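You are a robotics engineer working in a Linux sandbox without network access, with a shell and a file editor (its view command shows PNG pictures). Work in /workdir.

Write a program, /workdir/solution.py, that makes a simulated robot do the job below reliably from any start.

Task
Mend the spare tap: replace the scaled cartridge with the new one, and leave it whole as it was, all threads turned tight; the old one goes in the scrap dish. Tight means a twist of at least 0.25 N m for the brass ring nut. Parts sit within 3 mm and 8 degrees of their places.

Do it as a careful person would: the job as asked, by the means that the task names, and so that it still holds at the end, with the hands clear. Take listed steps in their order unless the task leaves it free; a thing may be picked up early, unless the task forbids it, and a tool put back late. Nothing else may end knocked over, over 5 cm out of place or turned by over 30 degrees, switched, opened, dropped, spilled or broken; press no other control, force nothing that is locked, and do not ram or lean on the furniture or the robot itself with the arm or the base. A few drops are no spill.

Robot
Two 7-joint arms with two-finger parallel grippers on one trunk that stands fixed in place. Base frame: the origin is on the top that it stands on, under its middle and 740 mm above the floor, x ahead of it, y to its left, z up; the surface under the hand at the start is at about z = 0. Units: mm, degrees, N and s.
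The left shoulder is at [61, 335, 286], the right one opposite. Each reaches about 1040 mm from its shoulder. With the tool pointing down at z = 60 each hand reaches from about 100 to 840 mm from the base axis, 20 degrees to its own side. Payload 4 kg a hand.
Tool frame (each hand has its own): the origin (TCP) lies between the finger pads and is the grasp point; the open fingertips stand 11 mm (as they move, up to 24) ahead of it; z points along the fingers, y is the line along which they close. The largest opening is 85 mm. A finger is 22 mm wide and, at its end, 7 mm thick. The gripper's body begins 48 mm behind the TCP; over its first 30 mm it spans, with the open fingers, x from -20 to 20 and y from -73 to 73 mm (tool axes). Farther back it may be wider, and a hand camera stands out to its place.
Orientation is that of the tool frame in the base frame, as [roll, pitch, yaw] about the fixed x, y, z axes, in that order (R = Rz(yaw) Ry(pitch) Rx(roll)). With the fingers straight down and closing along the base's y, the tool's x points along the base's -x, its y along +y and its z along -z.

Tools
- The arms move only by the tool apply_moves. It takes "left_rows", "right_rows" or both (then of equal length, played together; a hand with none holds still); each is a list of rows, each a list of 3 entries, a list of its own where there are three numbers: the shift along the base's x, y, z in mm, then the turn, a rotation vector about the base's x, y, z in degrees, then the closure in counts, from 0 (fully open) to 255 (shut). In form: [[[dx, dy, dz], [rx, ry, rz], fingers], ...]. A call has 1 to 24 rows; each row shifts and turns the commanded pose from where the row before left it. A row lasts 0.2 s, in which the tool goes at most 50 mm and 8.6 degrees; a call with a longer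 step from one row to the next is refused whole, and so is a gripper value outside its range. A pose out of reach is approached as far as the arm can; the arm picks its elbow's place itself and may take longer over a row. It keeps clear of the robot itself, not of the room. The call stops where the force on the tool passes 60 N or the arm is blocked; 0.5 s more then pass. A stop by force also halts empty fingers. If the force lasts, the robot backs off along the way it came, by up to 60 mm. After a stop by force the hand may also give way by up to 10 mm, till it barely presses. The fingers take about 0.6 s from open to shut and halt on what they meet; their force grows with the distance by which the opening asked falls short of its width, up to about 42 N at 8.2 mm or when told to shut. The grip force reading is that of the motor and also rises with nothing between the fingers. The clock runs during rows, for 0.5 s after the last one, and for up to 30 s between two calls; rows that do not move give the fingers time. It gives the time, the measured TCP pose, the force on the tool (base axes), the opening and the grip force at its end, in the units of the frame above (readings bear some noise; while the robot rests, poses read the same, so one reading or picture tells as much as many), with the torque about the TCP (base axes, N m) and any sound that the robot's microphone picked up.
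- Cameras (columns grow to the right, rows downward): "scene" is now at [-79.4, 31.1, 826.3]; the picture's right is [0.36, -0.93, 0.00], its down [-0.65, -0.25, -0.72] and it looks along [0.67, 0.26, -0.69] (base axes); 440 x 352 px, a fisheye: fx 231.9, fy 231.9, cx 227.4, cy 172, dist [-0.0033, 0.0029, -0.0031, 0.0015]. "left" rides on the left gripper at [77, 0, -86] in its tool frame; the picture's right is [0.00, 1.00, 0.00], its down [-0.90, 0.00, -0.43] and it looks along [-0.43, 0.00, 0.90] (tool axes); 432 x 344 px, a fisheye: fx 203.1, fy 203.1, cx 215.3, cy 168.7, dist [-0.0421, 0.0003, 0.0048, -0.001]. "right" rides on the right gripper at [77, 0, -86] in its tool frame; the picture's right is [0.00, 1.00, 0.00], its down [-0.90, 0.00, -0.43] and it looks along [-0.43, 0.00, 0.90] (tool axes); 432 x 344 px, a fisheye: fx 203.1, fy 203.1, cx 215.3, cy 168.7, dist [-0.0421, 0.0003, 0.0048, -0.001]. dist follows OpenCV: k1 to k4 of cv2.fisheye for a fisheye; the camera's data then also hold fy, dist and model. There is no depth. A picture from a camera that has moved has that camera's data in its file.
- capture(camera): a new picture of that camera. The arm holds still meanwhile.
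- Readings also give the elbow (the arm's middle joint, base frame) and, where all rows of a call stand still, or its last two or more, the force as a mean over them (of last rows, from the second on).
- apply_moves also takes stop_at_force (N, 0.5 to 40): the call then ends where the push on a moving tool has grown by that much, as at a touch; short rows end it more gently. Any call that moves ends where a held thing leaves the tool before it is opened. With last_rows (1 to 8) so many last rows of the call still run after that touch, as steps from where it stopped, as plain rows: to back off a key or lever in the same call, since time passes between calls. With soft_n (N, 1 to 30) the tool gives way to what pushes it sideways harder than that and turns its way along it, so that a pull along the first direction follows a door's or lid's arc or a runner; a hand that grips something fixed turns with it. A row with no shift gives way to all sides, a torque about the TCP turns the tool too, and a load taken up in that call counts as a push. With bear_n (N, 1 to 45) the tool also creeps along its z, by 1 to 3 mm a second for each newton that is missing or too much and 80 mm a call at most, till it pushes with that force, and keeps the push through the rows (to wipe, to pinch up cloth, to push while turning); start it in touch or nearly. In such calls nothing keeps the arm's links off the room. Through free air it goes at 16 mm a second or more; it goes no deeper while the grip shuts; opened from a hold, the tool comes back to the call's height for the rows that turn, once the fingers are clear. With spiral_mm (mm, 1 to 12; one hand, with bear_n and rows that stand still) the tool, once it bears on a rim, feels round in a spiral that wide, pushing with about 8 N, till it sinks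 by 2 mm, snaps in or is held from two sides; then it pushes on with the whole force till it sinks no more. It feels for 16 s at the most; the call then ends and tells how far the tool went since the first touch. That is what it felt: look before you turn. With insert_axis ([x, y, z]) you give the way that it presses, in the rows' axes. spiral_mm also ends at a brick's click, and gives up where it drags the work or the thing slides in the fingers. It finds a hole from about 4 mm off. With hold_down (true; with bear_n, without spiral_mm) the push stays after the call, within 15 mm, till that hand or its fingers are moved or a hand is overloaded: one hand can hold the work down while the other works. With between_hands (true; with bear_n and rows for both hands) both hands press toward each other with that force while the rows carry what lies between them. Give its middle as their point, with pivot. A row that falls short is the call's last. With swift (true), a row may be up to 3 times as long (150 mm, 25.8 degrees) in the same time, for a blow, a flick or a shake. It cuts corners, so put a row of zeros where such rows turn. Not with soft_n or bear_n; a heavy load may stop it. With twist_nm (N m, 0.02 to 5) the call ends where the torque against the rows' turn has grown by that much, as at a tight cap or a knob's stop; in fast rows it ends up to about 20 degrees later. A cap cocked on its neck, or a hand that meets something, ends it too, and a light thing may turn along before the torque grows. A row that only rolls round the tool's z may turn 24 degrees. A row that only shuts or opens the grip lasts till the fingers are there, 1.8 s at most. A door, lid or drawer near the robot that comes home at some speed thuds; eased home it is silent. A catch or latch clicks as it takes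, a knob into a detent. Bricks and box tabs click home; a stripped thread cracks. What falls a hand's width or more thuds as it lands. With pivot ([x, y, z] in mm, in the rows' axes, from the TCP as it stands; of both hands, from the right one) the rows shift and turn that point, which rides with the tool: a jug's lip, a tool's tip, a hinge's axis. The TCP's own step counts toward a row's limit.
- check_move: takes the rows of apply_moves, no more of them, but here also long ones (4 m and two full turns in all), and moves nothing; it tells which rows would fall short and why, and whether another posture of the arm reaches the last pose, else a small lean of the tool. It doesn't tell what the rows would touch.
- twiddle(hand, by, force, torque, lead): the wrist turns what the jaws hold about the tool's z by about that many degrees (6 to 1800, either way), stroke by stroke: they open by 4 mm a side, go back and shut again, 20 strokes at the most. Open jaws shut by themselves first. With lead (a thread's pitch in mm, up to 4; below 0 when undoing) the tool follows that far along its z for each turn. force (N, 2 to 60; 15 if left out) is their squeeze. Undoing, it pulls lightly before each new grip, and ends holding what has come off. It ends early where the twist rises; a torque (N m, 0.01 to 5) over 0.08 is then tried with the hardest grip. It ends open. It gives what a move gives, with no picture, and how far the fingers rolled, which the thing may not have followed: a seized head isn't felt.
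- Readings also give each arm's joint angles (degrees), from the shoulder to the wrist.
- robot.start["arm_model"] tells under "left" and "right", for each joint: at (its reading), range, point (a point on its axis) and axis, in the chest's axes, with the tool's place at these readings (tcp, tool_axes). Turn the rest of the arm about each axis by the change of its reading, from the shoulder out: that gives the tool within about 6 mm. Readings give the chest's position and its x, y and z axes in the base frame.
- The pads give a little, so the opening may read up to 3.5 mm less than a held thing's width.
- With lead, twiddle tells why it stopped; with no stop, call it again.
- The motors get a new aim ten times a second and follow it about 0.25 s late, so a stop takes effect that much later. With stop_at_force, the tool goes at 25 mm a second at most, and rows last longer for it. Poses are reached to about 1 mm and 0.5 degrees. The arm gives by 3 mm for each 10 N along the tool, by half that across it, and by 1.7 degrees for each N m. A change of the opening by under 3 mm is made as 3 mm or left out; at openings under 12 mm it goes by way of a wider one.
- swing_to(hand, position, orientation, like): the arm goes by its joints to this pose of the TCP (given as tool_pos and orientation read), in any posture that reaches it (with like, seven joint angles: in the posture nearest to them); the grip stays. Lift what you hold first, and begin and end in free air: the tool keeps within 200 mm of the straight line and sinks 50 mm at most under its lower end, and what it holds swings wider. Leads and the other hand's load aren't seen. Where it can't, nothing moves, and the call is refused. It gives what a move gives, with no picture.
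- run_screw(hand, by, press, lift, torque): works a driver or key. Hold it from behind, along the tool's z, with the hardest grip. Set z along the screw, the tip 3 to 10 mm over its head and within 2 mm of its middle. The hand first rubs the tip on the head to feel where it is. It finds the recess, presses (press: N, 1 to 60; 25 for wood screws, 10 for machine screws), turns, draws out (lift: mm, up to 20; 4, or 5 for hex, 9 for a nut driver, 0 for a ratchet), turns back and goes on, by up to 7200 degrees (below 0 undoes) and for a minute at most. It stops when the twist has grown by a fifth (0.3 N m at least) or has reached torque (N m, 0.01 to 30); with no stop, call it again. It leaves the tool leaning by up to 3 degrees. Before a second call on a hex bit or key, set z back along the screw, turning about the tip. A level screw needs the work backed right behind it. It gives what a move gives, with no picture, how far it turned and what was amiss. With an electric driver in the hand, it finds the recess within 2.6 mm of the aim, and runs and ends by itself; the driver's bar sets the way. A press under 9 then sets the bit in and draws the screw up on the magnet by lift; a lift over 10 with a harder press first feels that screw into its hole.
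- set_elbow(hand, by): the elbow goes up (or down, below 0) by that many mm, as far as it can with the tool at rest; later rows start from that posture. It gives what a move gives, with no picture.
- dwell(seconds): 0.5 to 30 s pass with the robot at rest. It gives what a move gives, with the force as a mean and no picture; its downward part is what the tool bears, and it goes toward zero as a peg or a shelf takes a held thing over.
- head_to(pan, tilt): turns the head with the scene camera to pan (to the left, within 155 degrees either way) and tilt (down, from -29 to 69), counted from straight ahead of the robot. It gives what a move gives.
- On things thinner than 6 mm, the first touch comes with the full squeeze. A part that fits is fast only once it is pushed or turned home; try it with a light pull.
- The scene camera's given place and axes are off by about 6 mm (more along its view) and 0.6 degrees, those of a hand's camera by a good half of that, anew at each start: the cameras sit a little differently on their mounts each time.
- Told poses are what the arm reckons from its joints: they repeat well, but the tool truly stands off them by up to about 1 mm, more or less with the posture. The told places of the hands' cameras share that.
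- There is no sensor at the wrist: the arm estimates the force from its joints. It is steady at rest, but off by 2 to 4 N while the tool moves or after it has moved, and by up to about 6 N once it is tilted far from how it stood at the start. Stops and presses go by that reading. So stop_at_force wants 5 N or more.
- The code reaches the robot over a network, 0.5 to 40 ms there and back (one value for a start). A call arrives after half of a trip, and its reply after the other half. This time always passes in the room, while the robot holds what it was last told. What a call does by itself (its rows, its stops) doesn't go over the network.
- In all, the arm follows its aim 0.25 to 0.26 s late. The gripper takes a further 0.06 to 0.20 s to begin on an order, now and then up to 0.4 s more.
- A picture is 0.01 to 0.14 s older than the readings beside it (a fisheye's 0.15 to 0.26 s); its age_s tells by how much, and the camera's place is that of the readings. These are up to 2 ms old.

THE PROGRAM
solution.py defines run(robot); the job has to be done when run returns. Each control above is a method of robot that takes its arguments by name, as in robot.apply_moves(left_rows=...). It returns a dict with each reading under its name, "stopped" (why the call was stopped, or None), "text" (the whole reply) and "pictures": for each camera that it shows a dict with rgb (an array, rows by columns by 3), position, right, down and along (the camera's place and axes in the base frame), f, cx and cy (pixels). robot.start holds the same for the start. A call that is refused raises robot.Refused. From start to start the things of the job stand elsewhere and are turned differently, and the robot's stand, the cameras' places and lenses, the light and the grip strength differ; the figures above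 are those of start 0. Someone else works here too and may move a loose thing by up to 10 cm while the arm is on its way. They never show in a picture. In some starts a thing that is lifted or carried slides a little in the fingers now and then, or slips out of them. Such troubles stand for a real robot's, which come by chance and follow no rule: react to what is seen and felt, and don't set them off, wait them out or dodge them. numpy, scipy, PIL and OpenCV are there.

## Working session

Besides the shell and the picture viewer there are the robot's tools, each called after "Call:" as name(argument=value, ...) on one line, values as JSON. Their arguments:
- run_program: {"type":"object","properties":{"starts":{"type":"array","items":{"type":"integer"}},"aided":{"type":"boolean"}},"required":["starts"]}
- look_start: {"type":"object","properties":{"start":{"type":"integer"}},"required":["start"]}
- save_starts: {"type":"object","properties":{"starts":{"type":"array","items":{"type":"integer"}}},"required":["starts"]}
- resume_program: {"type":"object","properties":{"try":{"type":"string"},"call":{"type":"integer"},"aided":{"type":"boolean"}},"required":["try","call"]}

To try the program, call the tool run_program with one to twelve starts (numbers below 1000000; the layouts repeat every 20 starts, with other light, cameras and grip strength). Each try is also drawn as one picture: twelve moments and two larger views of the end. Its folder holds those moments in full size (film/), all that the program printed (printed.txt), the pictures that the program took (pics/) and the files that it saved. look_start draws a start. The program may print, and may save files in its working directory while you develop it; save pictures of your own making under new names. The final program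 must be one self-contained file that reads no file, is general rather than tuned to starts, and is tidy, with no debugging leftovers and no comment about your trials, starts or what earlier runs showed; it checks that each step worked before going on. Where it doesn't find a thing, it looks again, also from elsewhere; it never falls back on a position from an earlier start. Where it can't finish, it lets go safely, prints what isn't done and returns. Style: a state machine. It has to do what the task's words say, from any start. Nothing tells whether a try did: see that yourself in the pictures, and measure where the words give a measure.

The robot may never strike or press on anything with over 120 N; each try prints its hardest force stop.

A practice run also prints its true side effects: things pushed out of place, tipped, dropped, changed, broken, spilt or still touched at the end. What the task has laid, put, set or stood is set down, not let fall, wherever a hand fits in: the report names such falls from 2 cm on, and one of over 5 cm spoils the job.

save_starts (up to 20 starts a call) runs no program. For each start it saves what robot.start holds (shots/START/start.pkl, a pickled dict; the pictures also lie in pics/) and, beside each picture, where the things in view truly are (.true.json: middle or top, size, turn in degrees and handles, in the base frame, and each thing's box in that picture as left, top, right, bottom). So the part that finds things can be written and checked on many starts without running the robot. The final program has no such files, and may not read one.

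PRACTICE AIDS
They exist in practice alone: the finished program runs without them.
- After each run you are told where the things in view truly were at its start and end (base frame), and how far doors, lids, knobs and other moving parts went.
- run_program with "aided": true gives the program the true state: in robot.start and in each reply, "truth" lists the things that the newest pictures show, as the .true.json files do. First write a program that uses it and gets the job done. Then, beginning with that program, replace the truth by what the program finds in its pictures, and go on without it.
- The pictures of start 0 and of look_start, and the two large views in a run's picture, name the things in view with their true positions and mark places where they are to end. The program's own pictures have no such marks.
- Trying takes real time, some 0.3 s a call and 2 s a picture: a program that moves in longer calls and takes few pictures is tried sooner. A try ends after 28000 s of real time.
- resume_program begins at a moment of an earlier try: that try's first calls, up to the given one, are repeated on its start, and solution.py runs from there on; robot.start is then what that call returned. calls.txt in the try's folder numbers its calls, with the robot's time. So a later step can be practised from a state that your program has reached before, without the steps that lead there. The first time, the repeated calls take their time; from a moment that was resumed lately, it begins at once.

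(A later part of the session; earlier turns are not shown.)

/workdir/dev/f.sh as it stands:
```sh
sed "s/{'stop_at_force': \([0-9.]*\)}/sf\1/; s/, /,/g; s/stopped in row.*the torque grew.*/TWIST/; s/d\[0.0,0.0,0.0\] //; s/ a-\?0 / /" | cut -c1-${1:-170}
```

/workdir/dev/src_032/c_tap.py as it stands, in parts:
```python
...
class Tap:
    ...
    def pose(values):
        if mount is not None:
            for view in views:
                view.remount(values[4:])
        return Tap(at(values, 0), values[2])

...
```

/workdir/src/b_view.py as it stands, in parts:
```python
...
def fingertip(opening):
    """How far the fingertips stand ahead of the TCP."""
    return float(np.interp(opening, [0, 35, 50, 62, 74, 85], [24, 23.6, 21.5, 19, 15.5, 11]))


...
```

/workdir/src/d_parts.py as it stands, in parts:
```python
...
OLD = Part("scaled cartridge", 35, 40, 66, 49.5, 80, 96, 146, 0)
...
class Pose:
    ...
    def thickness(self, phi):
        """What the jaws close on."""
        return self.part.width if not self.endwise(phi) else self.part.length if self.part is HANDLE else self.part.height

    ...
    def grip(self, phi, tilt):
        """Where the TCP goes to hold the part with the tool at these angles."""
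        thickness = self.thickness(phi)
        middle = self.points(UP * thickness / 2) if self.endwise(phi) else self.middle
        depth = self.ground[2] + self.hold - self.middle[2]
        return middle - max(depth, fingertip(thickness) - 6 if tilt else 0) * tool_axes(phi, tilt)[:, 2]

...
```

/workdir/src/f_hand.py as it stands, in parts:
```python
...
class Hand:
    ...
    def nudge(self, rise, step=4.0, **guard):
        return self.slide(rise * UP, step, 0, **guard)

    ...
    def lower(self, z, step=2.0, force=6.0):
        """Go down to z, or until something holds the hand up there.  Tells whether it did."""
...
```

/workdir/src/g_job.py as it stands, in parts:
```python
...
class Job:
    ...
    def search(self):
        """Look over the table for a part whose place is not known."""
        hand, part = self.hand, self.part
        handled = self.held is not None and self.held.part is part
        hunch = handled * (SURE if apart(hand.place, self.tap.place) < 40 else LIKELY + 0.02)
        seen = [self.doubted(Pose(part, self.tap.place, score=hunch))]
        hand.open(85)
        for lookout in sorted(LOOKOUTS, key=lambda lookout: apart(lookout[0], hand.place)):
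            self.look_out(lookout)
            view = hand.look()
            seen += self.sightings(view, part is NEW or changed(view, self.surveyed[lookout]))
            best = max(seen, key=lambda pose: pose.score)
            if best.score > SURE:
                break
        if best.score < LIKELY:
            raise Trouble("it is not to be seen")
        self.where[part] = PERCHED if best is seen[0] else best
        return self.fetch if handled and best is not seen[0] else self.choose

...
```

```bash
cd /workdir && cat runs/034_start351/log.txt | bash dev/f.sh 230 | sed -n 8,50p
```

```text
7 989 search:handle d[-0.1,138.1,-12.7] a-66 g0  p [329.6,-92.5,338.4] F [-0.3,-1.0,0.2] Tz 0.09 w 85.0 j [36,7,-6,12]  
8 991 search:handle d[-0.0,92.0,-8.5] a-44 g0  p [330.1,-0.9,329.7] F [0.7,-0.9,-0.8] Tz 0.06 w 85.0 j [50,16,0,-41]  
   TRUE handle [248.0,-13.0,24.0] yaw -58.0 tilt 174
   FOUND handle [([275.9,-44.2,12.0],15,270,0.09)] 0.7s
10 997 search:handle d[-80.1,0.9,20.3] a160 g0  p [251.0,-1.0,349.7] F [0.6,3.3,0.1] Tz 0.11 w 85.0 j [36,12,-29,104]  
   TRUE handle [248.0,-13.0,24.0] yaw -58.0 tilt 174
   FOUND handle [([229.2,17.0,12.0],-58,180,0.68),([260.8,-34.5,12.0],-55,270,0.42),([258.4,-29.8,12.0],-56,270,0.41)] 2.6s
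   GRIP 572 20.0 30.0 None  worth -2.6 tried 1
13 1001 fetch:handle g21  p [251.1,-1.0,349.8] F [0.6,3.3,0.1] Tz 0.12 w 78.4 j [37,12,-29,104]  
14 1003 fetch:handle d[-15.6,12.9,-96.3] a30 g21  p [235.5,12.5,253.7] F [-0.2,1.5,1.0] Tz 0.11 w 78.4 j [42,10,-34,114]  
15 1004 fetch:handle d[-6.2,5.2,-38.5] a12 g21  p [229.4,17.2,214.5] F [0.9,0.5,1.4] Tz 0.19 w 78.4 j [44,10,-35,113]  
   TRUE handle [248.0,-13.0,24.0] yaw -58.0 tilt 174
   FOUND handle [([229.9,17.1,12.0],-56,180,0.79),([229.8,17.5,12.0],-56,180,0.79),([229.8,17.6,12.0],-56,180,0.79)] 3.7s
17 1009 fetch:handle d[-4.0,-3.0,0.0] a1 g21  p [225.5,14.4,214.6] F [1.6,2.2,1.3] Tz 0.09 w 78.4 j [43,10,-35,114]  
18 1014 fetch:handle d[0.0,0.0,-116.7] g21 sf7.0 p [224.9,14.6,97.1] F [-0.2,0.7,2.5] Tz -0.06 w 78.4 j [63,24,-16,77]  
19 1015 fetch:handle d[0.0,0.0,-4.9] g21 sf7.0 p [224.7,14.2,91.8] F [-0.8,0.8,1.6] Tz 0.02 w 78.4 j [64,25,-14,75]  
   TRUE handle [248.0,-13.0,24.0] yaw -58.0 tilt 174
   FOUND handle [([229.3,16.5,12.0],-55,180,0.68),([229.7,17.4,12.0],-57,180,0.68),([232.0,7.5,12.0],-55,180,0.44)] 4.3s
21 1021 fetch:handle d[0.2,-0.8,0.0] a1 g21  p [225.8,13.5,92.2] F [-2.7,0.6,0.8] Tz 0.09 w 78.4 j [63,25,-14,76]  
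22 1023 fetch:handle d[0.0,0.0,-53.4] g21 sf7.0 p [225.6,13.5,39.3] F [0.1,1.1,6.8] Tz 0.2 w 78.8 j [69,34,-7,39]  
   TRUE handle [248.0,-13.0,24.0] yaw -58.0 tilt 174
   FOUND handle [([228.9,15.2,12.0],-54,180,0.56),([228.7,15.2,12.0],-54,180,0.56),([342.2,86.5,0.0],-9,180,0.34)] 4.4s
24 1029 fetch:handle g255  p [225.1,11.8,47.1] F [-0.1,0.9,8.8] Tz 0.0 w 48.4 j [73,32,-4,48] STOP ['stopped in row 1 (right hand): the force on the tool passed its limit at 60 N (the readings are from after the stop); the command
>>> fetch (handle): the arm was stopped: stopped in row 1 (right hand): the force on the tool passed its limit at 60 N (the readings are from after the stop); the commanded pose is now the measured one
25 1031 recover:handle g62  p [224.7,11.0,46.8] F [1.4,0.9,0.5] Tz 0.0 w 64.4 j [73,32,-4,47]  
26 1033 recover:handle d[0.0,0.0,168.2] g62  p [224.6,12.7,215.5] F [2.9,1.5,1.0] Tz 0.01 w 64.4 j [39,9,-39,117]  
   GRIP 575 20.0 30.0 None  worth 1.8 tried 2
28 1035 fetch:handle g21  p [225.5,13.4,215.1] F [1.4,1.6,0.4] Tz -0.03 w 78.4 j [39,9,-39,117]  
29 1036 fetch:handle d[3.8,3.1,-0.1] g21  p [228.9,16.0,215.4] F [-0.2,1.9,1.9] Tz 0.02 w 78.4 j [40,10,-38,116]  
   TRUE handle [250.0,-15.0,24.0] yaw -61.0 tilt 174
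   FOUND handle [([233.5,15.9,12.0],-60,180,0.78),([233.6,15.9,12.0],-60,180,0.77),([233.6,15.3,12.0],-60,180,0.77)] 3.9s
31 1041 fetch:handle d[-0.1,-2.8,0.0] a-5 g21  p [229.0,13.5,215.2] F [0.6,4.8,0.4] Tz -0.12 w 78.4 j [42,10,-37,109]  
32 1046 fetch:handle d[0.0,0.0,-117.3] g21 sf7.0 p [228.9,13.1,97.0] F [0.1,1.6,1.2] Tz -0.08 w 78.4 j [60,25,-19,73]  
33 1047 fetch:handle d[0.0,0.0,-4.9] g21 sf7.0 p [229.5,13.0,92.7] F [-0.7,1.2,1.2] Tz 0.02 w 78.4 j [61,26,-18,71]  
   TRUE handle [250.0,-15.0,24.0] yaw -61.0 tilt 174
   FOUND handle [([233.0,15.6,12.0],-59,180,0.69),([232.9,14.7,12.0],-60,180,0.69),([231.5,8.8,12.0],-55,180,0.5)] 4.3s
35 1052 fetch:handle d[-1.1,-0.2,0.0] a1 g21  p [227.9,13.0,92.6] F [-0.7,1.8,1.7] Tz -0.01 w 78.4 j [61,25,-18,71]  
36 1055 fetch:handle d[0.0,0.0,-53.8] g21 sf7.0 p [227.4,12.8,39.5] F [0.9,0.5,5.9] Tz 0.17 w 78.8 j [68,34,-9,41]  
   TRUE handle [250.0,-15.0,24.0] yaw -61.0 tilt 174
   FOUND handle [([230.6,14.9,12.0],-56,180,0.58),([229.7,14.5,12.0],-55,180,0.58),([338.4,91.9,0.0],-65,0,0.31)] 4.1s
38 1061 fetch:handle g255  p [227.8,12.9,47.1] F [-4.5,-2.7,31.0] Tz -0.06 w 48.8 j [70,32,-8,47]  
39 1063 fetch:handle d[0.0,0.0,167.9] g255  p [227.6,12.8,206.0] F [1.8,2.6,-0.7] Tz 0.05 w 48.4 j [41,11,-38,110]  
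40 1064 fetch:handle d[0.2,0.1,9.0] g255  p [228.0,12.5,215.7] F [2.9,2.4,-2.3] Tz -0.09 w 48.4 j [41,10,-39,111]  
```

```bash
cd /workdir && cat > /tmp/p5.py <<'E'
import sys; sys.path.insert(0,'dev'); from ed import Ed
with Ed('src/g_job.py') as e:
    e.rep('''        hand, part = self.hand, self.part
        gripped = hand.grip(pose.thickness(hand.phi), 35 if part is OLD else 2.2)
''','''        hand, part, thickness = self.hand, self.part, pose.thickness(self.hand.phi)
        if grip.second is None:    # feel for room under the fingertips, which come forward as they shut
            ahead = max(fingertip(thickness) - fingertip(hand.opening), 1.0)
            hand.lower(hand.place[2] - ahead)
            hand.nudge(ahead)
        gripped = hand.grip(thickness, 35 if part is OLD else 2.2)
''')
E
python3 /tmp/p5.py && dev/build.sh dev 0
```

```text
1677 solution.py
```

Call:
run_program(starts=[400,401,402,403,404,405,406,407,408,409,410,411], aided=true)

```text
start 400: the program ran to its end; ended at 669 s after 422 calls; force stops 0; side effects: none; picture: runs/035_start400/film.png
truly, at the start (base frame, mm): spare mixer tap middle [243.0, 8.0, 52.0], turned -122.0 degrees; new cartridge middle [410.0, 258.0, 41.0], turned -110.0 degrees; chrome dome cover middle [262.0, 37.0, 111.0], turned -122.0 degrees; mixer handle middle [244.0, 8.0, 149.0], turned -122.0 degrees; scrap dish top [318.0, -264.0, 4.0], turned -115.0 degrees; cartridge board middle [355.0, 259.0, 4.0], turned -99.0 degrees
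truly, at the end (base frame, mm): spare mixer tap middle [243.0, 9.0, 52.0], turned -122.0 degrees; new cartridge middle [262.0, 38.0, 113.0], turned 91.0 degrees; chrome dome cover middle [262.0, 38.0, 111.0], turned -124.0 degrees; mixer handle middle [244.0, 9.0, 149.0], turned -122.0 degrees; scaled cartridge middle [322.0, -263.0, 37.0], turned -164.0 degrees; scrap dish top [318.0, -264.0, 4.0], turned -115.0 degrees; coarse filter middle [35.0, -105.0, 30.0], turned -96.0 degrees; cartridge board middle [355.0, 259.0, 4.0], turned -99.0 degrees; mill crank middle [35.0, 175.0, 13.0], turned -178.0 degrees; spare tap leaflet middle [612.0, 28.0, 133.0], turned -84.0 degrees; scrap dish middle [318.0, -264.0, 13.0], turned -115.0 degrees
The tap is mended.
real 1074 calls 422

start 401: the program ran to its end; ended at 763 s after 456 calls; force stops 0; side effects: none; picture: runs/035_start401/film.png
truly, at the start (base frame, mm): spare mixer tap middle [279.0, -74.0, 52.0], turned -59.0 degrees; new cartridge middle [307.0, 182.0, 41.0], turned -118.0 degrees; chrome dome cover middle [261.0, -44.0, 111.0], turned -59.0 degrees; mixer handle middle [279.0, -74.0, 149.0], turned -59.0 degrees; scrap dish top [292.0, -314.0, 4.0], turned -117.0 degrees; spare tap leaflet middle [575.0, -144.0, 133.0], turned -94.0 degrees; scrap dish middle [292.0, -314.0, 13.0], turned -117.0 degrees; cartridge board middle [330.0, 160.0, 4.0], turned -64.0 degrees
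truly, at the end (base frame, mm): spare mixer tap middle [277.0, -73.0, 52.0], turned -58.0 degrees; new cartridge middle [259.0, -44.0, 113.0], turned -150.0 degrees; chrome dome cover middle [259.0, -44.0, 111.0], turned -137.0 degrees; mixer handle middle [277.0, -73.0, 149.0], turned -59.0 degrees; scaled cartridge middle [287.0, -315.0, 37.0], turned -174.0 degrees; scrap dish top [292.0, -314.0, 4.0], turned -117.0 degrees; cartridge board middle [331.0, 162.0, 4.0], turned -65.0 degrees; spare tap leaflet middle [575.0, -144.0, 133.0], turned -94.0 degrees; scrap dish middle [292.0, -314.0, 13.0], turned -117.0 degrees; coarse filter middle [-15.0, -205.0, 30.0], turned -95.0 degrees; mill crank middle [-15.0, 75.0, 13.0], turned -178.0 degrees
fetch (handle): the part slipped out of the fingers
The tap is mended.
real 1203 calls 456

start 402: the program ran to its end; ended at 547 s after 343 calls; force stops 0; side effects: none; picture: runs/035_start402/film.png
truly, at the start (base frame, mm): spare mixer tap middle [291.0, 27.0, 52.0], turned -116.0 degrees; new cartridge middle [267.0, 287.0, 41.0], turned 57.0 degrees; chrome dome cover middle [306.0, 58.0, 111.0], turned -116.0 degrees; mixer handle middle [291.0, 27.0, 149.0], turned -116.0 degrees; scrap dish top [300.0, -264.0, 4.0], turned -80.0 degrees; spare tap leaflet middle [531.0, 58.0, 133.0], turned -90.0 degrees; cartridge board middle [201.0, 271.0, 4.0], turned -108.0 degrees
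truly, at the end (base frame, mm): spare mixer tap middle [291.0, 27.0, 52.0], turned -116.0 degrees; new cartridge middle [307.0, 58.0, 113.0], turned -42.0 degrees; chrome dome cover middle [306.0, 58.0, 111.0], turned 149.0 degrees; mixer handle middle [291.0, 27.0, 149.0], turned -116.0 degrees; scaled cartridge middle [319.0, -260.0, 37.0], turned -163.0 degrees; scrap dish top [300.0, -264.0, 4.0], turned -80.0 degrees; spare tap leaflet middle [531.0, 58.0, 133.0], turned -90.0 degrees; cartridge board middle [201.0, 271.0, 4.0], turned -108.0 degrees
The tap is mended.
real 906 calls 343

start 403: the program ran to its end; ended at 576 s after 356 calls; force stops 0; side effects: none; picture: runs/035_start403/film.png
truly, at the start (base frame, mm): spare mixer tap middle [212.0, 24.0, 52.0], turned -42.0 degrees; new cartridge middle [256.0, 199.0, 41.0], turned 129.0 degrees; chrome dome cover middle [186.0, 47.0, 111.0], turned -42.0 degrees; mixer handle middle [212.0, 25.0, 149.0], turned -42.0 degrees; scrap dish top [313.0, -220.0, 4.0], turned -94.0 degrees; spare tap leaflet middle [523.0, -42.0, 133.0], turned -87.0 degrees; scrap dish middle [313.0, -220.0, 13.0], turned -94.0 degrees; cartridge board middle [305.0, 250.0, 4.0], turned -84.0 degrees
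truly, at the end (base frame, mm): spare mixer tap middle [212.0, 24.0, 52.0], turned -41.0 degrees; new cartridge middle [187.0, 47.0, 113.0], turned 93.0 degrees; chrome dome cover middle [186.0, 47.0, 111.0], turned -100.0 degrees; mixer handle middle [212.0, 25.0, 149.0], turned -41.0 degrees; scaled cartridge middle [316.0, -220.0, 37.0], turned -155.0 degrees; scrap dish top [313.0, -220.0, 4.0], turned -94.0 degrees; cartridge board middle [305.0, 250.0, 4.0], turned -84.0 degrees; spare tap leaflet middle [523.0, -42.0, 133.0], turned -87.0 degrees; coarse filter middle [-65.0, -105.0, 30.0], turned -96.0 degrees; mill crank middle [-65.0, 175.0, 13.0], turned -178.0 degrees; scrap dish middle [313.0, -220.0, 13.0], turned -94.0 degrees
The tap is mended.
real 944 calls 356

start 404: the program ran to its end; ended at 823 s after 517 calls; force stops 0; side effects: none; picture: runs/035_start404/film.png
truly, at the start (base frame, mm): spare mixer tap middle [249.0, 45.0, 52.0], turned -119.0 degrees; new cartridge middle [401.0, 278.0, 41.0], turned -140.0 degrees; chrome dome cover middle [266.0, 75.0, 111.0], turned -119.0 degrees; mixer handle middle [249.0, 45.0, 149.0], turned -119.0 degrees; scrap dish top [388.0, -219.0, 4.0], turned -87.0 degrees; scrap dish middle [388.0, -219.0, 13.0], turned -87.0 degrees; spare tap leaflet middle [640.0, -57.0, 133.0], turned -87.0 degrees; cartridge board middle [371.0, 271.0, 4.0], turned -99.0 degrees
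truly, at the end (base frame, mm): spare mixer tap middle [249.0, 45.0, 52.0], turned -119.0 degrees; new cartridge middle [266.0, 75.0, 113.0], turned -131.0 degrees; chrome dome cover middle [266.0, 75.0, 111.0], turned 107.0 degrees; mixer handle middle [249.0, 45.0, 149.0], turned -120.0 degrees; scaled cartridge middle [388.0, -219.0, 37.0], turned -152.0 degrees; scrap dish top [388.0, -219.0, 4.0], turned -87.0 degrees; cartridge board middle [371.0, 271.0, 4.0], turned -99.0 degrees; mill crank middle [35.0, 175.0, 13.0], turned -178.0 degrees; coarse filter middle [35.0, -105.0, 30.0], turned -95.0 degrees
park (ring nut): the part slipped out of the fingers
stand_up (ring nut): the part slipped out of the fingers
The tap is mended.
real 1279 calls 517

start 405: the program ran to its end; ended at 754 s after 488 calls; force stops 0; side effects: none; picture: runs/035_start405/film.png
truly, at the start (base frame, mm): spare mixer tap middle [430.0, -9.0, 52.0], turned -101.0 degrees; new cartridge middle [328.0, 231.0, 41.0], turned -155.0 degrees; chrome dome cover middle [437.0, 25.0, 111.0], turned -101.0 degrees; mixer handle middle [430.0, -8.0, 149.0], turned -101.0 degrees; scrap dish top [377.0, -261.0, 4.0], turned -115.0 degrees; cartridge board middle [375.0, 193.0, 4.0], turned -102.0 degrees
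truly, at the end (base frame, mm): spare mixer tap middle [430.0, -8.0, 52.0], turned -102.0 degrees; new cartridge middle [437.0, 25.0, 113.0], turned 130.0 degrees; chrome dome cover middle [437.0, 26.0, 111.0], turned 168.0 degrees; mixer handle middle [429.0, -8.0, 149.0], turned -103.0 degrees; scaled cartridge middle [377.0, -259.0, 37.0], turned -159.0 degrees; scrap dish top [377.0, -261.0, 4.0], turned -115.0 degrees; spare tap leaflet middle [639.0, -31.0, 133.0], turned -91.0 degrees; cartridge board middle [375.0, 193.0, 4.0], turned -102.0 degrees; scrap dish middle [377.0, -261.0, 13.0], turned -115.0 degrees
park (ring nut): the part slipped out of the fingers
fetch (ring nut): the part slipped out of the fingers
The tap is mended.
real 1203 calls 488

start 406: the program ran to its end; ended at 594 s after 371 calls; force stops 0; side effects: none; picture: runs/035_start406/film.png
truly, at the start (base frame, mm): spare mixer tap middle [393.0, -23.0, 52.0], turned -127.0 degrees; new cartridge middle [463.0, 235.0, 41.0], turned 105.0 degrees; chrome dome cover middle [414.0, 5.0, 111.0], turned -127.0 degrees; mixer handle middle [393.0, -23.0, 149.0], turned -127.0 degrees; scrap dish top [339.0, -325.0, 4.0], turned -117.0 degrees; cartridge board middle [400.0, 215.0, 4.0], turned -121.0 degrees; scrap dish middle [339.0, -325.0, 13.0], turned -117.0 degrees
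truly, at the end (base frame, mm): spare mixer tap middle [393.0, -23.0, 52.0], turned -127.0 degrees; new cartridge middle [414.0, 4.0, 113.0], turned -49.0 degrees; chrome dome cover middle [414.0, 5.0, 111.0], turned 150.0 degrees; mixer handle middle [393.0, -23.0, 149.0], turned -126.0 degrees; scaled cartridge middle [342.0, -327.0, 37.0], turned -179.0 degrees; scrap dish top [339.0, -325.0, 4.0], turned -117.0 degrees; spare tap leaflet middle [629.0, -50.0, 133.0], turned -92.0 degrees; cartridge board middle [400.0, 215.0, 4.0], turned -121.0 degrees
The tap is mended.
real 966 calls 371

start 407: the program ran to its end; ended at 606 s after 373 calls; force stops 0; side effects: none; picture: runs/035_start407/film.png
truly, at the start (base frame, mm): spare mixer tap middle [188.0, -14.0, 52.0], turned -132.0 degrees; new cartridge middle [308.0, 241.0, 41.0], turned 139.0 degrees; chrome dome cover middle [212.0, 12.0, 111.0], turned -132.0 degrees; mixer handle middle [189.0, -14.0, 149.0], turned -132.0 degrees; scrap dish top [299.0, -288.0, 4.0], turned -67.0 degrees; spare tap leaflet middle [564.0, -93.0, 133.0], turned -82.0 degrees; cartridge board middle [320.0, 197.0, 4.0], turned -75.0 degrees; scrap dish middle [299.0, -288.0, 13.0], turned -67.0 degrees
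truly, at the end (base frame, mm): spare mixer tap middle [189.0, -14.0, 52.0], turned -132.0 degrees; new cartridge middle [212.0, 12.0, 113.0], turned 35.0 degrees; chrome dome cover middle [212.0, 12.0, 111.0], turned 101.0 degrees; mixer handle middle [189.0, -14.0, 149.0], turned -131.0 degrees; scaled cartridge middle [294.0, -288.0, 37.0], turned -179.0 degrees; scrap dish top [300.0, -288.0, 4.0], turned -67.0 degrees; cartridge board middle [320.0, 197.0, 4.0], turned -75.0 degrees; coarse filter middle [-15.0, -155.0, 30.0], turned -96.0 degrees; mill crank middle [-15.0, 125.0, 13.0], turned -178.0 degrees; spare tap leaflet middle [564.0, -93.0, 133.0], turned -82.0 degrees; scrap dish middle [300.0, -288.0, 13.0], turned -67.0 degrees
park (dome cover): the part slipped out of the fingers
The tap is mended.
real 992 calls 373

start 408: the program ran to its end; ended at 680 s after 415 calls; force stops 0; side effects: none; picture: runs/035_start408/film.png
truly, at the start (base frame, mm): spare mixer tap middle [351.0, -3.0, 52.0], turned -117.0 degrees; new cartridge middle [278.0, 265.0, 41.0], turned -152.0 degrees; chrome dome cover middle [366.0, 29.0, 111.0], turned -117.0 degrees; mixer handle middle [351.0, -2.0, 149.0], turned -117.0 degrees; scrap dish top [363.0, -252.0, 4.0], turned -53.0 degrees; spare tap leaflet middle [591.0, -60.0, 133.0], turned -92.0 degrees; scrap dish middle [363.0, -252.0, 13.0], turned -53.0 degrees; cartridge board middle [298.0, 230.0, 4.0], turned -125.0 degrees
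truly, at the end (base frame, mm): spare mixer tap middle [350.0, -2.0, 52.0], turned -117.0 degrees; new cartridge middle [366.0, 29.0, 113.0], turned 112.0 degrees; chrome dome cover middle [366.0, 29.0, 111.0], turned 160.0 degrees; mixer handle middle [351.0, -2.0, 149.0], turned -117.0 degrees; scaled cartridge middle [358.0, -259.0, 37.0], turned -166.0 degrees; scrap dish top [358.0, -258.0, 4.0], turned -48.0 degrees; spare tap leaflet middle [591.0, -60.0, 133.0], turned -92.0 degrees; cartridge board middle [298.0, 230.0, 4.0], turned -125.0 degrees; scrap dish middle [358.0, -258.0, 13.0], turned -48.0 degrees
take_off (handle): the part slipped out of the fingers
The tap is mended.
real 1090 calls 415

start 409: the program ran to its end; ended at 576 s after 344 calls; force stops 0; side effects: none; picture: runs/035_start409/film.png
truly, at the start (base frame, mm): spare mixer tap middle [401.0, -9.0, 52.0], turned -61.0 degrees; new cartridge middle [418.0, 193.0, 41.0], turned -103.0 degrees; chrome dome cover middle [384.0, 21.0, 111.0], turned -61.0 degrees; mixer handle middle [401.0, -9.0, 149.0], turned -61.0 degrees; scrap dish top [354.0, -232.0, 4.0], turned -72.0 degrees; cartridge board middle [361.0, 215.0, 4.0], turned -90.0 degrees; scrap dish middle [354.0, -232.0, 13.0], turned -72.0 degrees; spare tap leaflet middle [640.0, -24.0, 133.0], turned -93.0 degrees
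truly, at the end (base frame, mm): spare mixer tap middle [401.0, -9.0, 52.0], turned -61.0 degrees; new cartridge middle [384.0, 22.0, 113.0], turned -130.0 degrees; chrome dome cover middle [384.0, 22.0, 111.0], turned -145.0 degrees; mixer handle middle [400.0, -9.0, 149.0], turned -62.0 degrees; scaled cartridge middle [353.0, -232.0, 37.0], turned -154.0 degrees; scrap dish top [354.0, -232.0, 4.0], turned -72.0 degrees; spare tap leaflet middle [640.0, -24.0, 133.0], turned -93.0 degrees; cartridge board middle [361.0, 215.0, 4.0], turned -90.0 degrees; scrap dish middle [354.0, -232.0, 13.0], turned -72.0 degrees
The tap is mended.
real 933 calls 344

start 410: the program ran to its end; ended at 1053 s after 673 calls; force stops 0; side effects: none; picture: runs/035_start410/film.png
truly, at the start (base frame, mm): spare mixer tap middle [288.0, 24.0, 52.0], turned -106.0 degrees; new cartridge middle [405.0, 217.0, 41.0], turned 113.0 degrees; chrome dome cover middle [298.0, 57.0, 111.0], turned -106.0 degrees; mixer handle middle [288.0, 24.0, 149.0], turned -106.0 degrees; scrap dish top [344.0, -238.0, 4.0], turned -86.0 degrees; cartridge board middle [362.0, 251.0, 4.0], turned -110.0 degrees; spare tap leaflet middle [612.0, 40.0, 133.0], turned -98.0 degrees; scrap dish middle [344.0, -238.0, 13.0], turned -86.0 degrees
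truly, at the end (base frame, mm): spare mixer tap middle [288.0, 24.0, 52.0], turned -106.0 degrees; new cartridge middle [297.0, 57.0, 113.0], turned 41.0 degrees; chrome dome cover middle [297.0, 58.0, 111.0], turned 109.0 degrees; mixer handle middle [288.0, 24.0, 149.0], turned -105.0 degrees; scaled cartridge middle [347.0, -239.0, 37.0], turned -170.0 degrees; scrap dish top [344.0, -238.0, 4.0], turned -86.0 degrees; cartridge board middle [362.0, 251.0, 4.0], turned -110.0 degrees; spare tap leaflet middle [612.0, 40.0, 133.0], turned -98.0 degrees; coarse filter middle [35.0, -105.0, 30.0], turned -95.0 degrees; mill crank middle [35.0, 175.0, 13.0], turned -178.0 degrees; scrap dish middle [344.0, -238.0, 13.0], turned -86.0 degrees
offer (dome cover): the part slipped out of the fingers
fetch (dome cover): the fingers did not close on it
offer (dome cover): the part slipped out of the fingers
fetch (dome cover): the part slipped out of the fingers
park (dome cover): the part slipped out of the fingers
The tap is mended.
real 1615 calls 673

start 411: the program ran to its end; ended at 799 s after 490 calls; force stops 0; side effects: none; picture: runs/035_start411/film.png
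truly, at the start (base frame, mm): spare mixer tap middle [271.0, 34.0, 52.0], turned -57.0 degrees; new cartridge middle [481.0, 168.0, 17.0], turned 62.0 degrees; chrome dome cover middle [252.0, 63.0, 111.0], turned -57.0 degrees; mixer handle middle [271.0, 34.0, 149.0], turned -57.0 degrees; scrap dish top [330.0, -275.0, 4.0], turned -84.0 degrees; spare tap leaflet middle [614.0, 16.0, 133.0], turned -91.0 degrees; scrap dish middle [330.0, -275.0, 13.0], turned -84.0 degrees
truly, at the end (base frame, mm): spare mixer tap middle [271.0, 34.0, 52.0], turned -57.0 degrees; new cartridge middle [252.0, 64.0, 113.0], turned 134.0 degrees; chrome dome cover middle [252.0, 63.0, 111.0], turned 128.0 degrees; mixer handle middle [270.0, 34.0, 149.0], turned -57.0 degrees; scaled cartridge middle [332.0, -275.0, 37.0], turned -168.0 degrees; scrap dish top [330.0, -275.0, 4.0], turned -84.0 degrees; mill crank middle [35.0, 175.0, 13.0], turned -178.0 degrees; coarse filter middle [35.0, -105.0, 30.0], turned -96.0 degrees; cartridge board middle [401.0, 263.0, 4.0], turned -114.0 degrees; spare tap leaflet middle [614.0, 16.0, 133.0], turned -91.0 degrees
fetch (ring nut): the part slipped out of the fingers
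fetch (ring nut): the part slipped out of the fingers
fetch (ring nut): the part slipped out of the fingers
The tap is mended.
real 1238 calls 490
```

```bash
cd /workdir && for s in 410 411 405 404; do echo == $s; grep -B3 "slipped out" runs/035_start$s/log.txt | grep -v -E "TRUE|FOUND|ELBOW" | sed "s/stopped in row \([0-9]*\).*left the tool.*/row \1 LEFT/" | bash dev/f.sh 175; grep -E "GRIP" runs/035_start$s/log.txt | tr '\n' ';' | sed 's/   GRIP//g; s/worth//g; s/tried//g'; echo; done
```

```text
== 410
307 493 offer:dome d[-54.7,106.7,-0.1] a-1 g255  p [496.8,-335.2,215.2] F [0.3,0.0,-0.7] Tz -0.01 w 51.9 j [-10,23,-12,73]  
308 495 offer:dome d[-91.1,177.8,-0.2] a-1 g255  p [405.3,-157.0,215.2] F [-0.9,-2.1,0.0] Tz -0.02 w 51.9 j [12,17,-18,44]  
309 497 offer:dome d[-109.3,213.4,-0.2] a-1 g255  p [296.7,56.2,215.3] F [-2.2,-0.2,0.8] Tz -0.13 w 0.0 j [44,26,-20,8] STOP ['heard: thud','row 7 LEFT
>>> offer (dome cover): the part slipped out of the fingers
--
490 776 fetch:dome d[0.0,0.0,182.8] g255  p [550.0,-455.5,214.5] F [-0.6,-2.0,-0.9] Tz -0.13 w 51.9 j [-22,32,-13,85]  
492 778 offer:dome d[-50.7,102.2,0.1] g255  p [498.5,-352.6,214.2] F [-0.5,0.1,-1.2] Tz 0.03 w 0.0 j [-14,24,-15,73] STOP ['heard: thud','row 3 LEFT
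>>> offer (dome cover): the part slipped out of the fingers
--
512 811 fetch:dome d[0.0,0.0,9.0] g9  p [514.3,-382.3,32.2] F [-0.1,0.4,-0.8] Tz -0.16 w 82.4 j [-5,42,3,-71]  
513 813 fetch:dome g255  p [514.1,-383.1,32.4] F [1.8,0.4,0.8] Tz -0.06 w 51.6 j [-5,42,3,-71]  
514 814 fetch:dome d[0.0,0.0,182.6] g255  p [514.3,-382.8,135.0] F [0.6,0.0,-0.3] Tz -0.2 w 0.0 j [-4,31,4,-71] STOP ['row 5 LEFT
>>> fetch (dome cover): the part slipped out of the fingers
--
566 898 park:dome d[-0.1,0.0,-0.0] g255  p [535.7,-451.9,215.5] F [-2.9,0.4,-5.5] Tz -0.02 w 51.9 j [-57,23,-36,5]  
568 900 park:dome d[-0.1,-0.1,-140.8] g255  p [535.9,-451.8,120.9] F [-2.0,-0.5,-2.9] Tz 0.1 w 11.3 j [-42,41,-17,14] STOP ['heard: thud','row 5 LEFT
>>> park (dome cover): the part slipped out of the fingers
 58 0.0 30.0 90.0   39.5  1; 28 0.0 30.0 90.0   25.1  1; -12 0.0 30.0 90.0   39.2  1; 490 0.0 30.0 None   17.5  1; 69 0.0 30.0 90.0   36.7  2; 360 0.0 30.0 None   19.2  1; -14 0.0 30.0 90.0   39.2  1; -81 0.0 30.0 None   17.5  1; -20 0.0 30.0 90.0   32.9  1; -16 0.0 30.0 90.0   35.5  1; 285 0.0 30.0 0.0   38.0  1;
== 411
252 408 fetch:ring a90 g66  p [393.6,-126.7,25.3] F [0.3,1.6,0.1] Tz 0.08 w 62.8 j [14,41,-24,31]  
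253 410 fetch:ring g255  p [393.7,-126.9,25.1] F [0.3,1.8,0.1] Tz 0.11 w 46.4 j [14,41,-24,31]  
254 411 fetch:ring d[0.0,0.0,189.9] g255  p [394.0,-127.2,107.9] F [-0.3,1.4,-1.5] Tz 0.18 w 0.0 j [8,31,-32,38] STOP ['row 4 LEFT
>>> fetch (ring nut): the part slipped out of the fingers
--
274 442 fetch:ring a90 g66  p [395.6,-126.1,24.5] F [-1.1,1.6,-0.6] Tz 0.17 w 62.8 j [2,47,-43,13]  
275 443 fetch:ring g255  p [395.0,-125.8,24.7] F [-0.6,1.5,-1.5] Tz 0.12 w 46.4 j [2,47,-43,12]  
276 445 fetch:ring d[0.0,0.0,190.3] g255  p [394.5,-126.4,156.5] F [0.5,1.2,-1.5] Tz 0.0 w 0.0 j [-8,35,-58,26] STOP ['row 6 LEFT
>>> fetch (ring nut): the part slipped out of the fingers
--
299 479 fetch:ring a90 g66  p [372.8,-125.0,25.7] F [-1.0,1.4,-1.3] Tz 0.05 w 63.6 j [-121,-44,-137,98]  
300 480 fetch:ring g255  p [371.8,-124.7,25.2] F [-1.1,1.0,-1.4] Tz 0.05 w 47.2 j [-120,-44,-137,98]  
301 482 fetch:ring d[0.0,0.0,189.8] g255  p [371.4,-126.2,132.7] F [-0.1,1.3,-1.4] Tz 0.04 w 0.0 j [-110,-32,-123,85] STOP ['row 5 LEFT
>>> fetch (ring nut): the part slipped out of the fingers
 150 20.0 10.0 None   -5.6  1; 59 0.0 30.0 90.0   38.9  1; 2 0.0 30.0 90.0   37.0  1; 2 0.0 30.0 90.0   37.0  1; -11 0.0 30.0 90.0   36.3  1; 52 0.0 30.0 None   17.0  1; 2 0.0 30.0 90.0   37.0  1; 25 0.0 30.0 90.0   36.8  1; -60 0.0 30.0 0.0   38.3  1;
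== 405
120 202 park:ring d[12.7,-78.5,-0.1] a-45 g255  p [499.3,-368.0,215.0] F [0.4,-0.4,-1.9] Tz -0.1 w 46.4 j [42,58,101,-30]  
121 204 park:ring d[0.7,0.0,-150.0] g255  p [500.1,-368.2,65.2] F [1.0,-0.3,-0.2] Tz -0.09 w 46.4 j [40,71,90,-23]  
122 207 park:ring d[0.0,0.0,-47.4] g255 sf6.0 p [501.5,-368.8,49.9] F [0.0,-1.2,-2.0] Tz 0.04 w 0.0 j [40,73,88,-23] STOP ['row 10 LEFT
>>> park (ring nut): the part slipped out of the fingers
--
143 246 fetch:ring a90 g66  p [513.1,-369.6,24.8] F [-0.2,0.1,-1.0] Tz -0.08 w 63.4 j [18,46,35,21]  
144 248 fetch:ring g255  p [513.2,-369.4,25.0] F [0.3,1.1,-0.7] Tz 0.05 w 46.4 j [18,46,35,20]  
145 250 fetch:ring d[0.0,0.0,190.0] g255  p [512.2,-369.1,185.4] F [-0.4,-1.8,-1.7] Tz 0.04 w 0.0 j [25,31,46,9] STOP ['row 7 LEFT
>>> fetch (ring nut): the part slipped out of the fingers
 -109 0.0 30.0 90.0   35.6  1; -94 0.0 30.0 90.0   35.9  1; 65 0.0 30.0 90.0   39.5  1; -15 0.0 30.0 90.0   39.5  1; 44 0.0 30.0 90.0   39.5  1; 420 0.0 30.0 0.0   39.5  1;
== 404
125 211 take_off:ring d[0.0,0.0,16.0] g255 sf22 p [266.1,75.6,152.7] F [0.3,0.7,-1.1] Tz -0.12 w 47.2 j [58,29,-7,85]  
126 212 take_off:ring d[0.0,0.0,62.3] g255  p [266.2,75.1,214.9] F [-0.4,-0.8,-1.4] Tz -0.16 w 47.2 j [57,25,-9,86]  
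128 214 park:ring d[161.8,48.9,0.1] a-63 g255  p [383.1,110.1,214.1] F [-0.2,-0.5,0.9] Tz 0.08 w 19.6 j [56,36,4,56] STOP ['heard: thud','row 7 LEFT
>>> park (ring nut): the part slipped out of the fingers
--
257 406 fetch:ring d[0.0,0.0,189.6] g255  p [429.1,123.6,215.0] F [1.1,1.4,-1.9] Tz -0.12 w 46.8 j [32,48,-43,72]  
259 409 stand_up:ring d[10.9,-11.6,0.0] a39 g255  p [440.0,112.6,214.5] F [0.1,0.5,-1.5] Tz -0.1 w 46.8 j [28,51,-52,108]  
260 410 stand_up:ring d[0.0,-0.6,-149.5] g255  p [439.8,111.6,66.3] F [-0.9,-0.7,0.7] Tz -0.12 w 0.0 j [28,59,-46,103] STOP ['heard: thud','row 7 LEFT
>>> stand_up (ring nut): the part slipped out of the fingers
 156 10.0 30.0 None   15.2  1; 61 -10.0 30.0 None   17.5  1; -99 0.0 30.0 90.0   37.7  1; 51 0.0 30.0 90.0   38.8  1; 50 0.0 30.0 90.0   37.3  1; 315 0.0 30.0 None   18.8  1; -15 0.0 30.0 90.0   39.0  1; -16 0.0 30.0 90.0   37.4  1; 405 0.0 30.0 0.0   39.5  1;
```

```bash
cd /workdir && ls && wc -l src/*.py && cat dev/build.sh
```

```text
dev
pics
runs
shots
solution.py
src
start0
   55 src/a_head.py
  174 src/b_view.py
  119 src/c_tap.py
  294 src/d_parts.py
  181 src/e_room.py
  159 src/f_hand.py
  603 src/g_job.py
 1585 total
#!/bin/bash
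# build.sh final | dev [extra]
cd /workdir
if [ "$1" = final ]; then cat src/[a-g]_*.py > solution.py
else (cat src/[a-g]_*.py; echo "DEV_EXTRA=${2:-0}"; cat dev/tail.py; [ -n "$3" ] && cat dev/$3) > solution.py; fi
python3 -c "import ast;ast.parse(open('solution.py').read())" && wc -l solution.py
```

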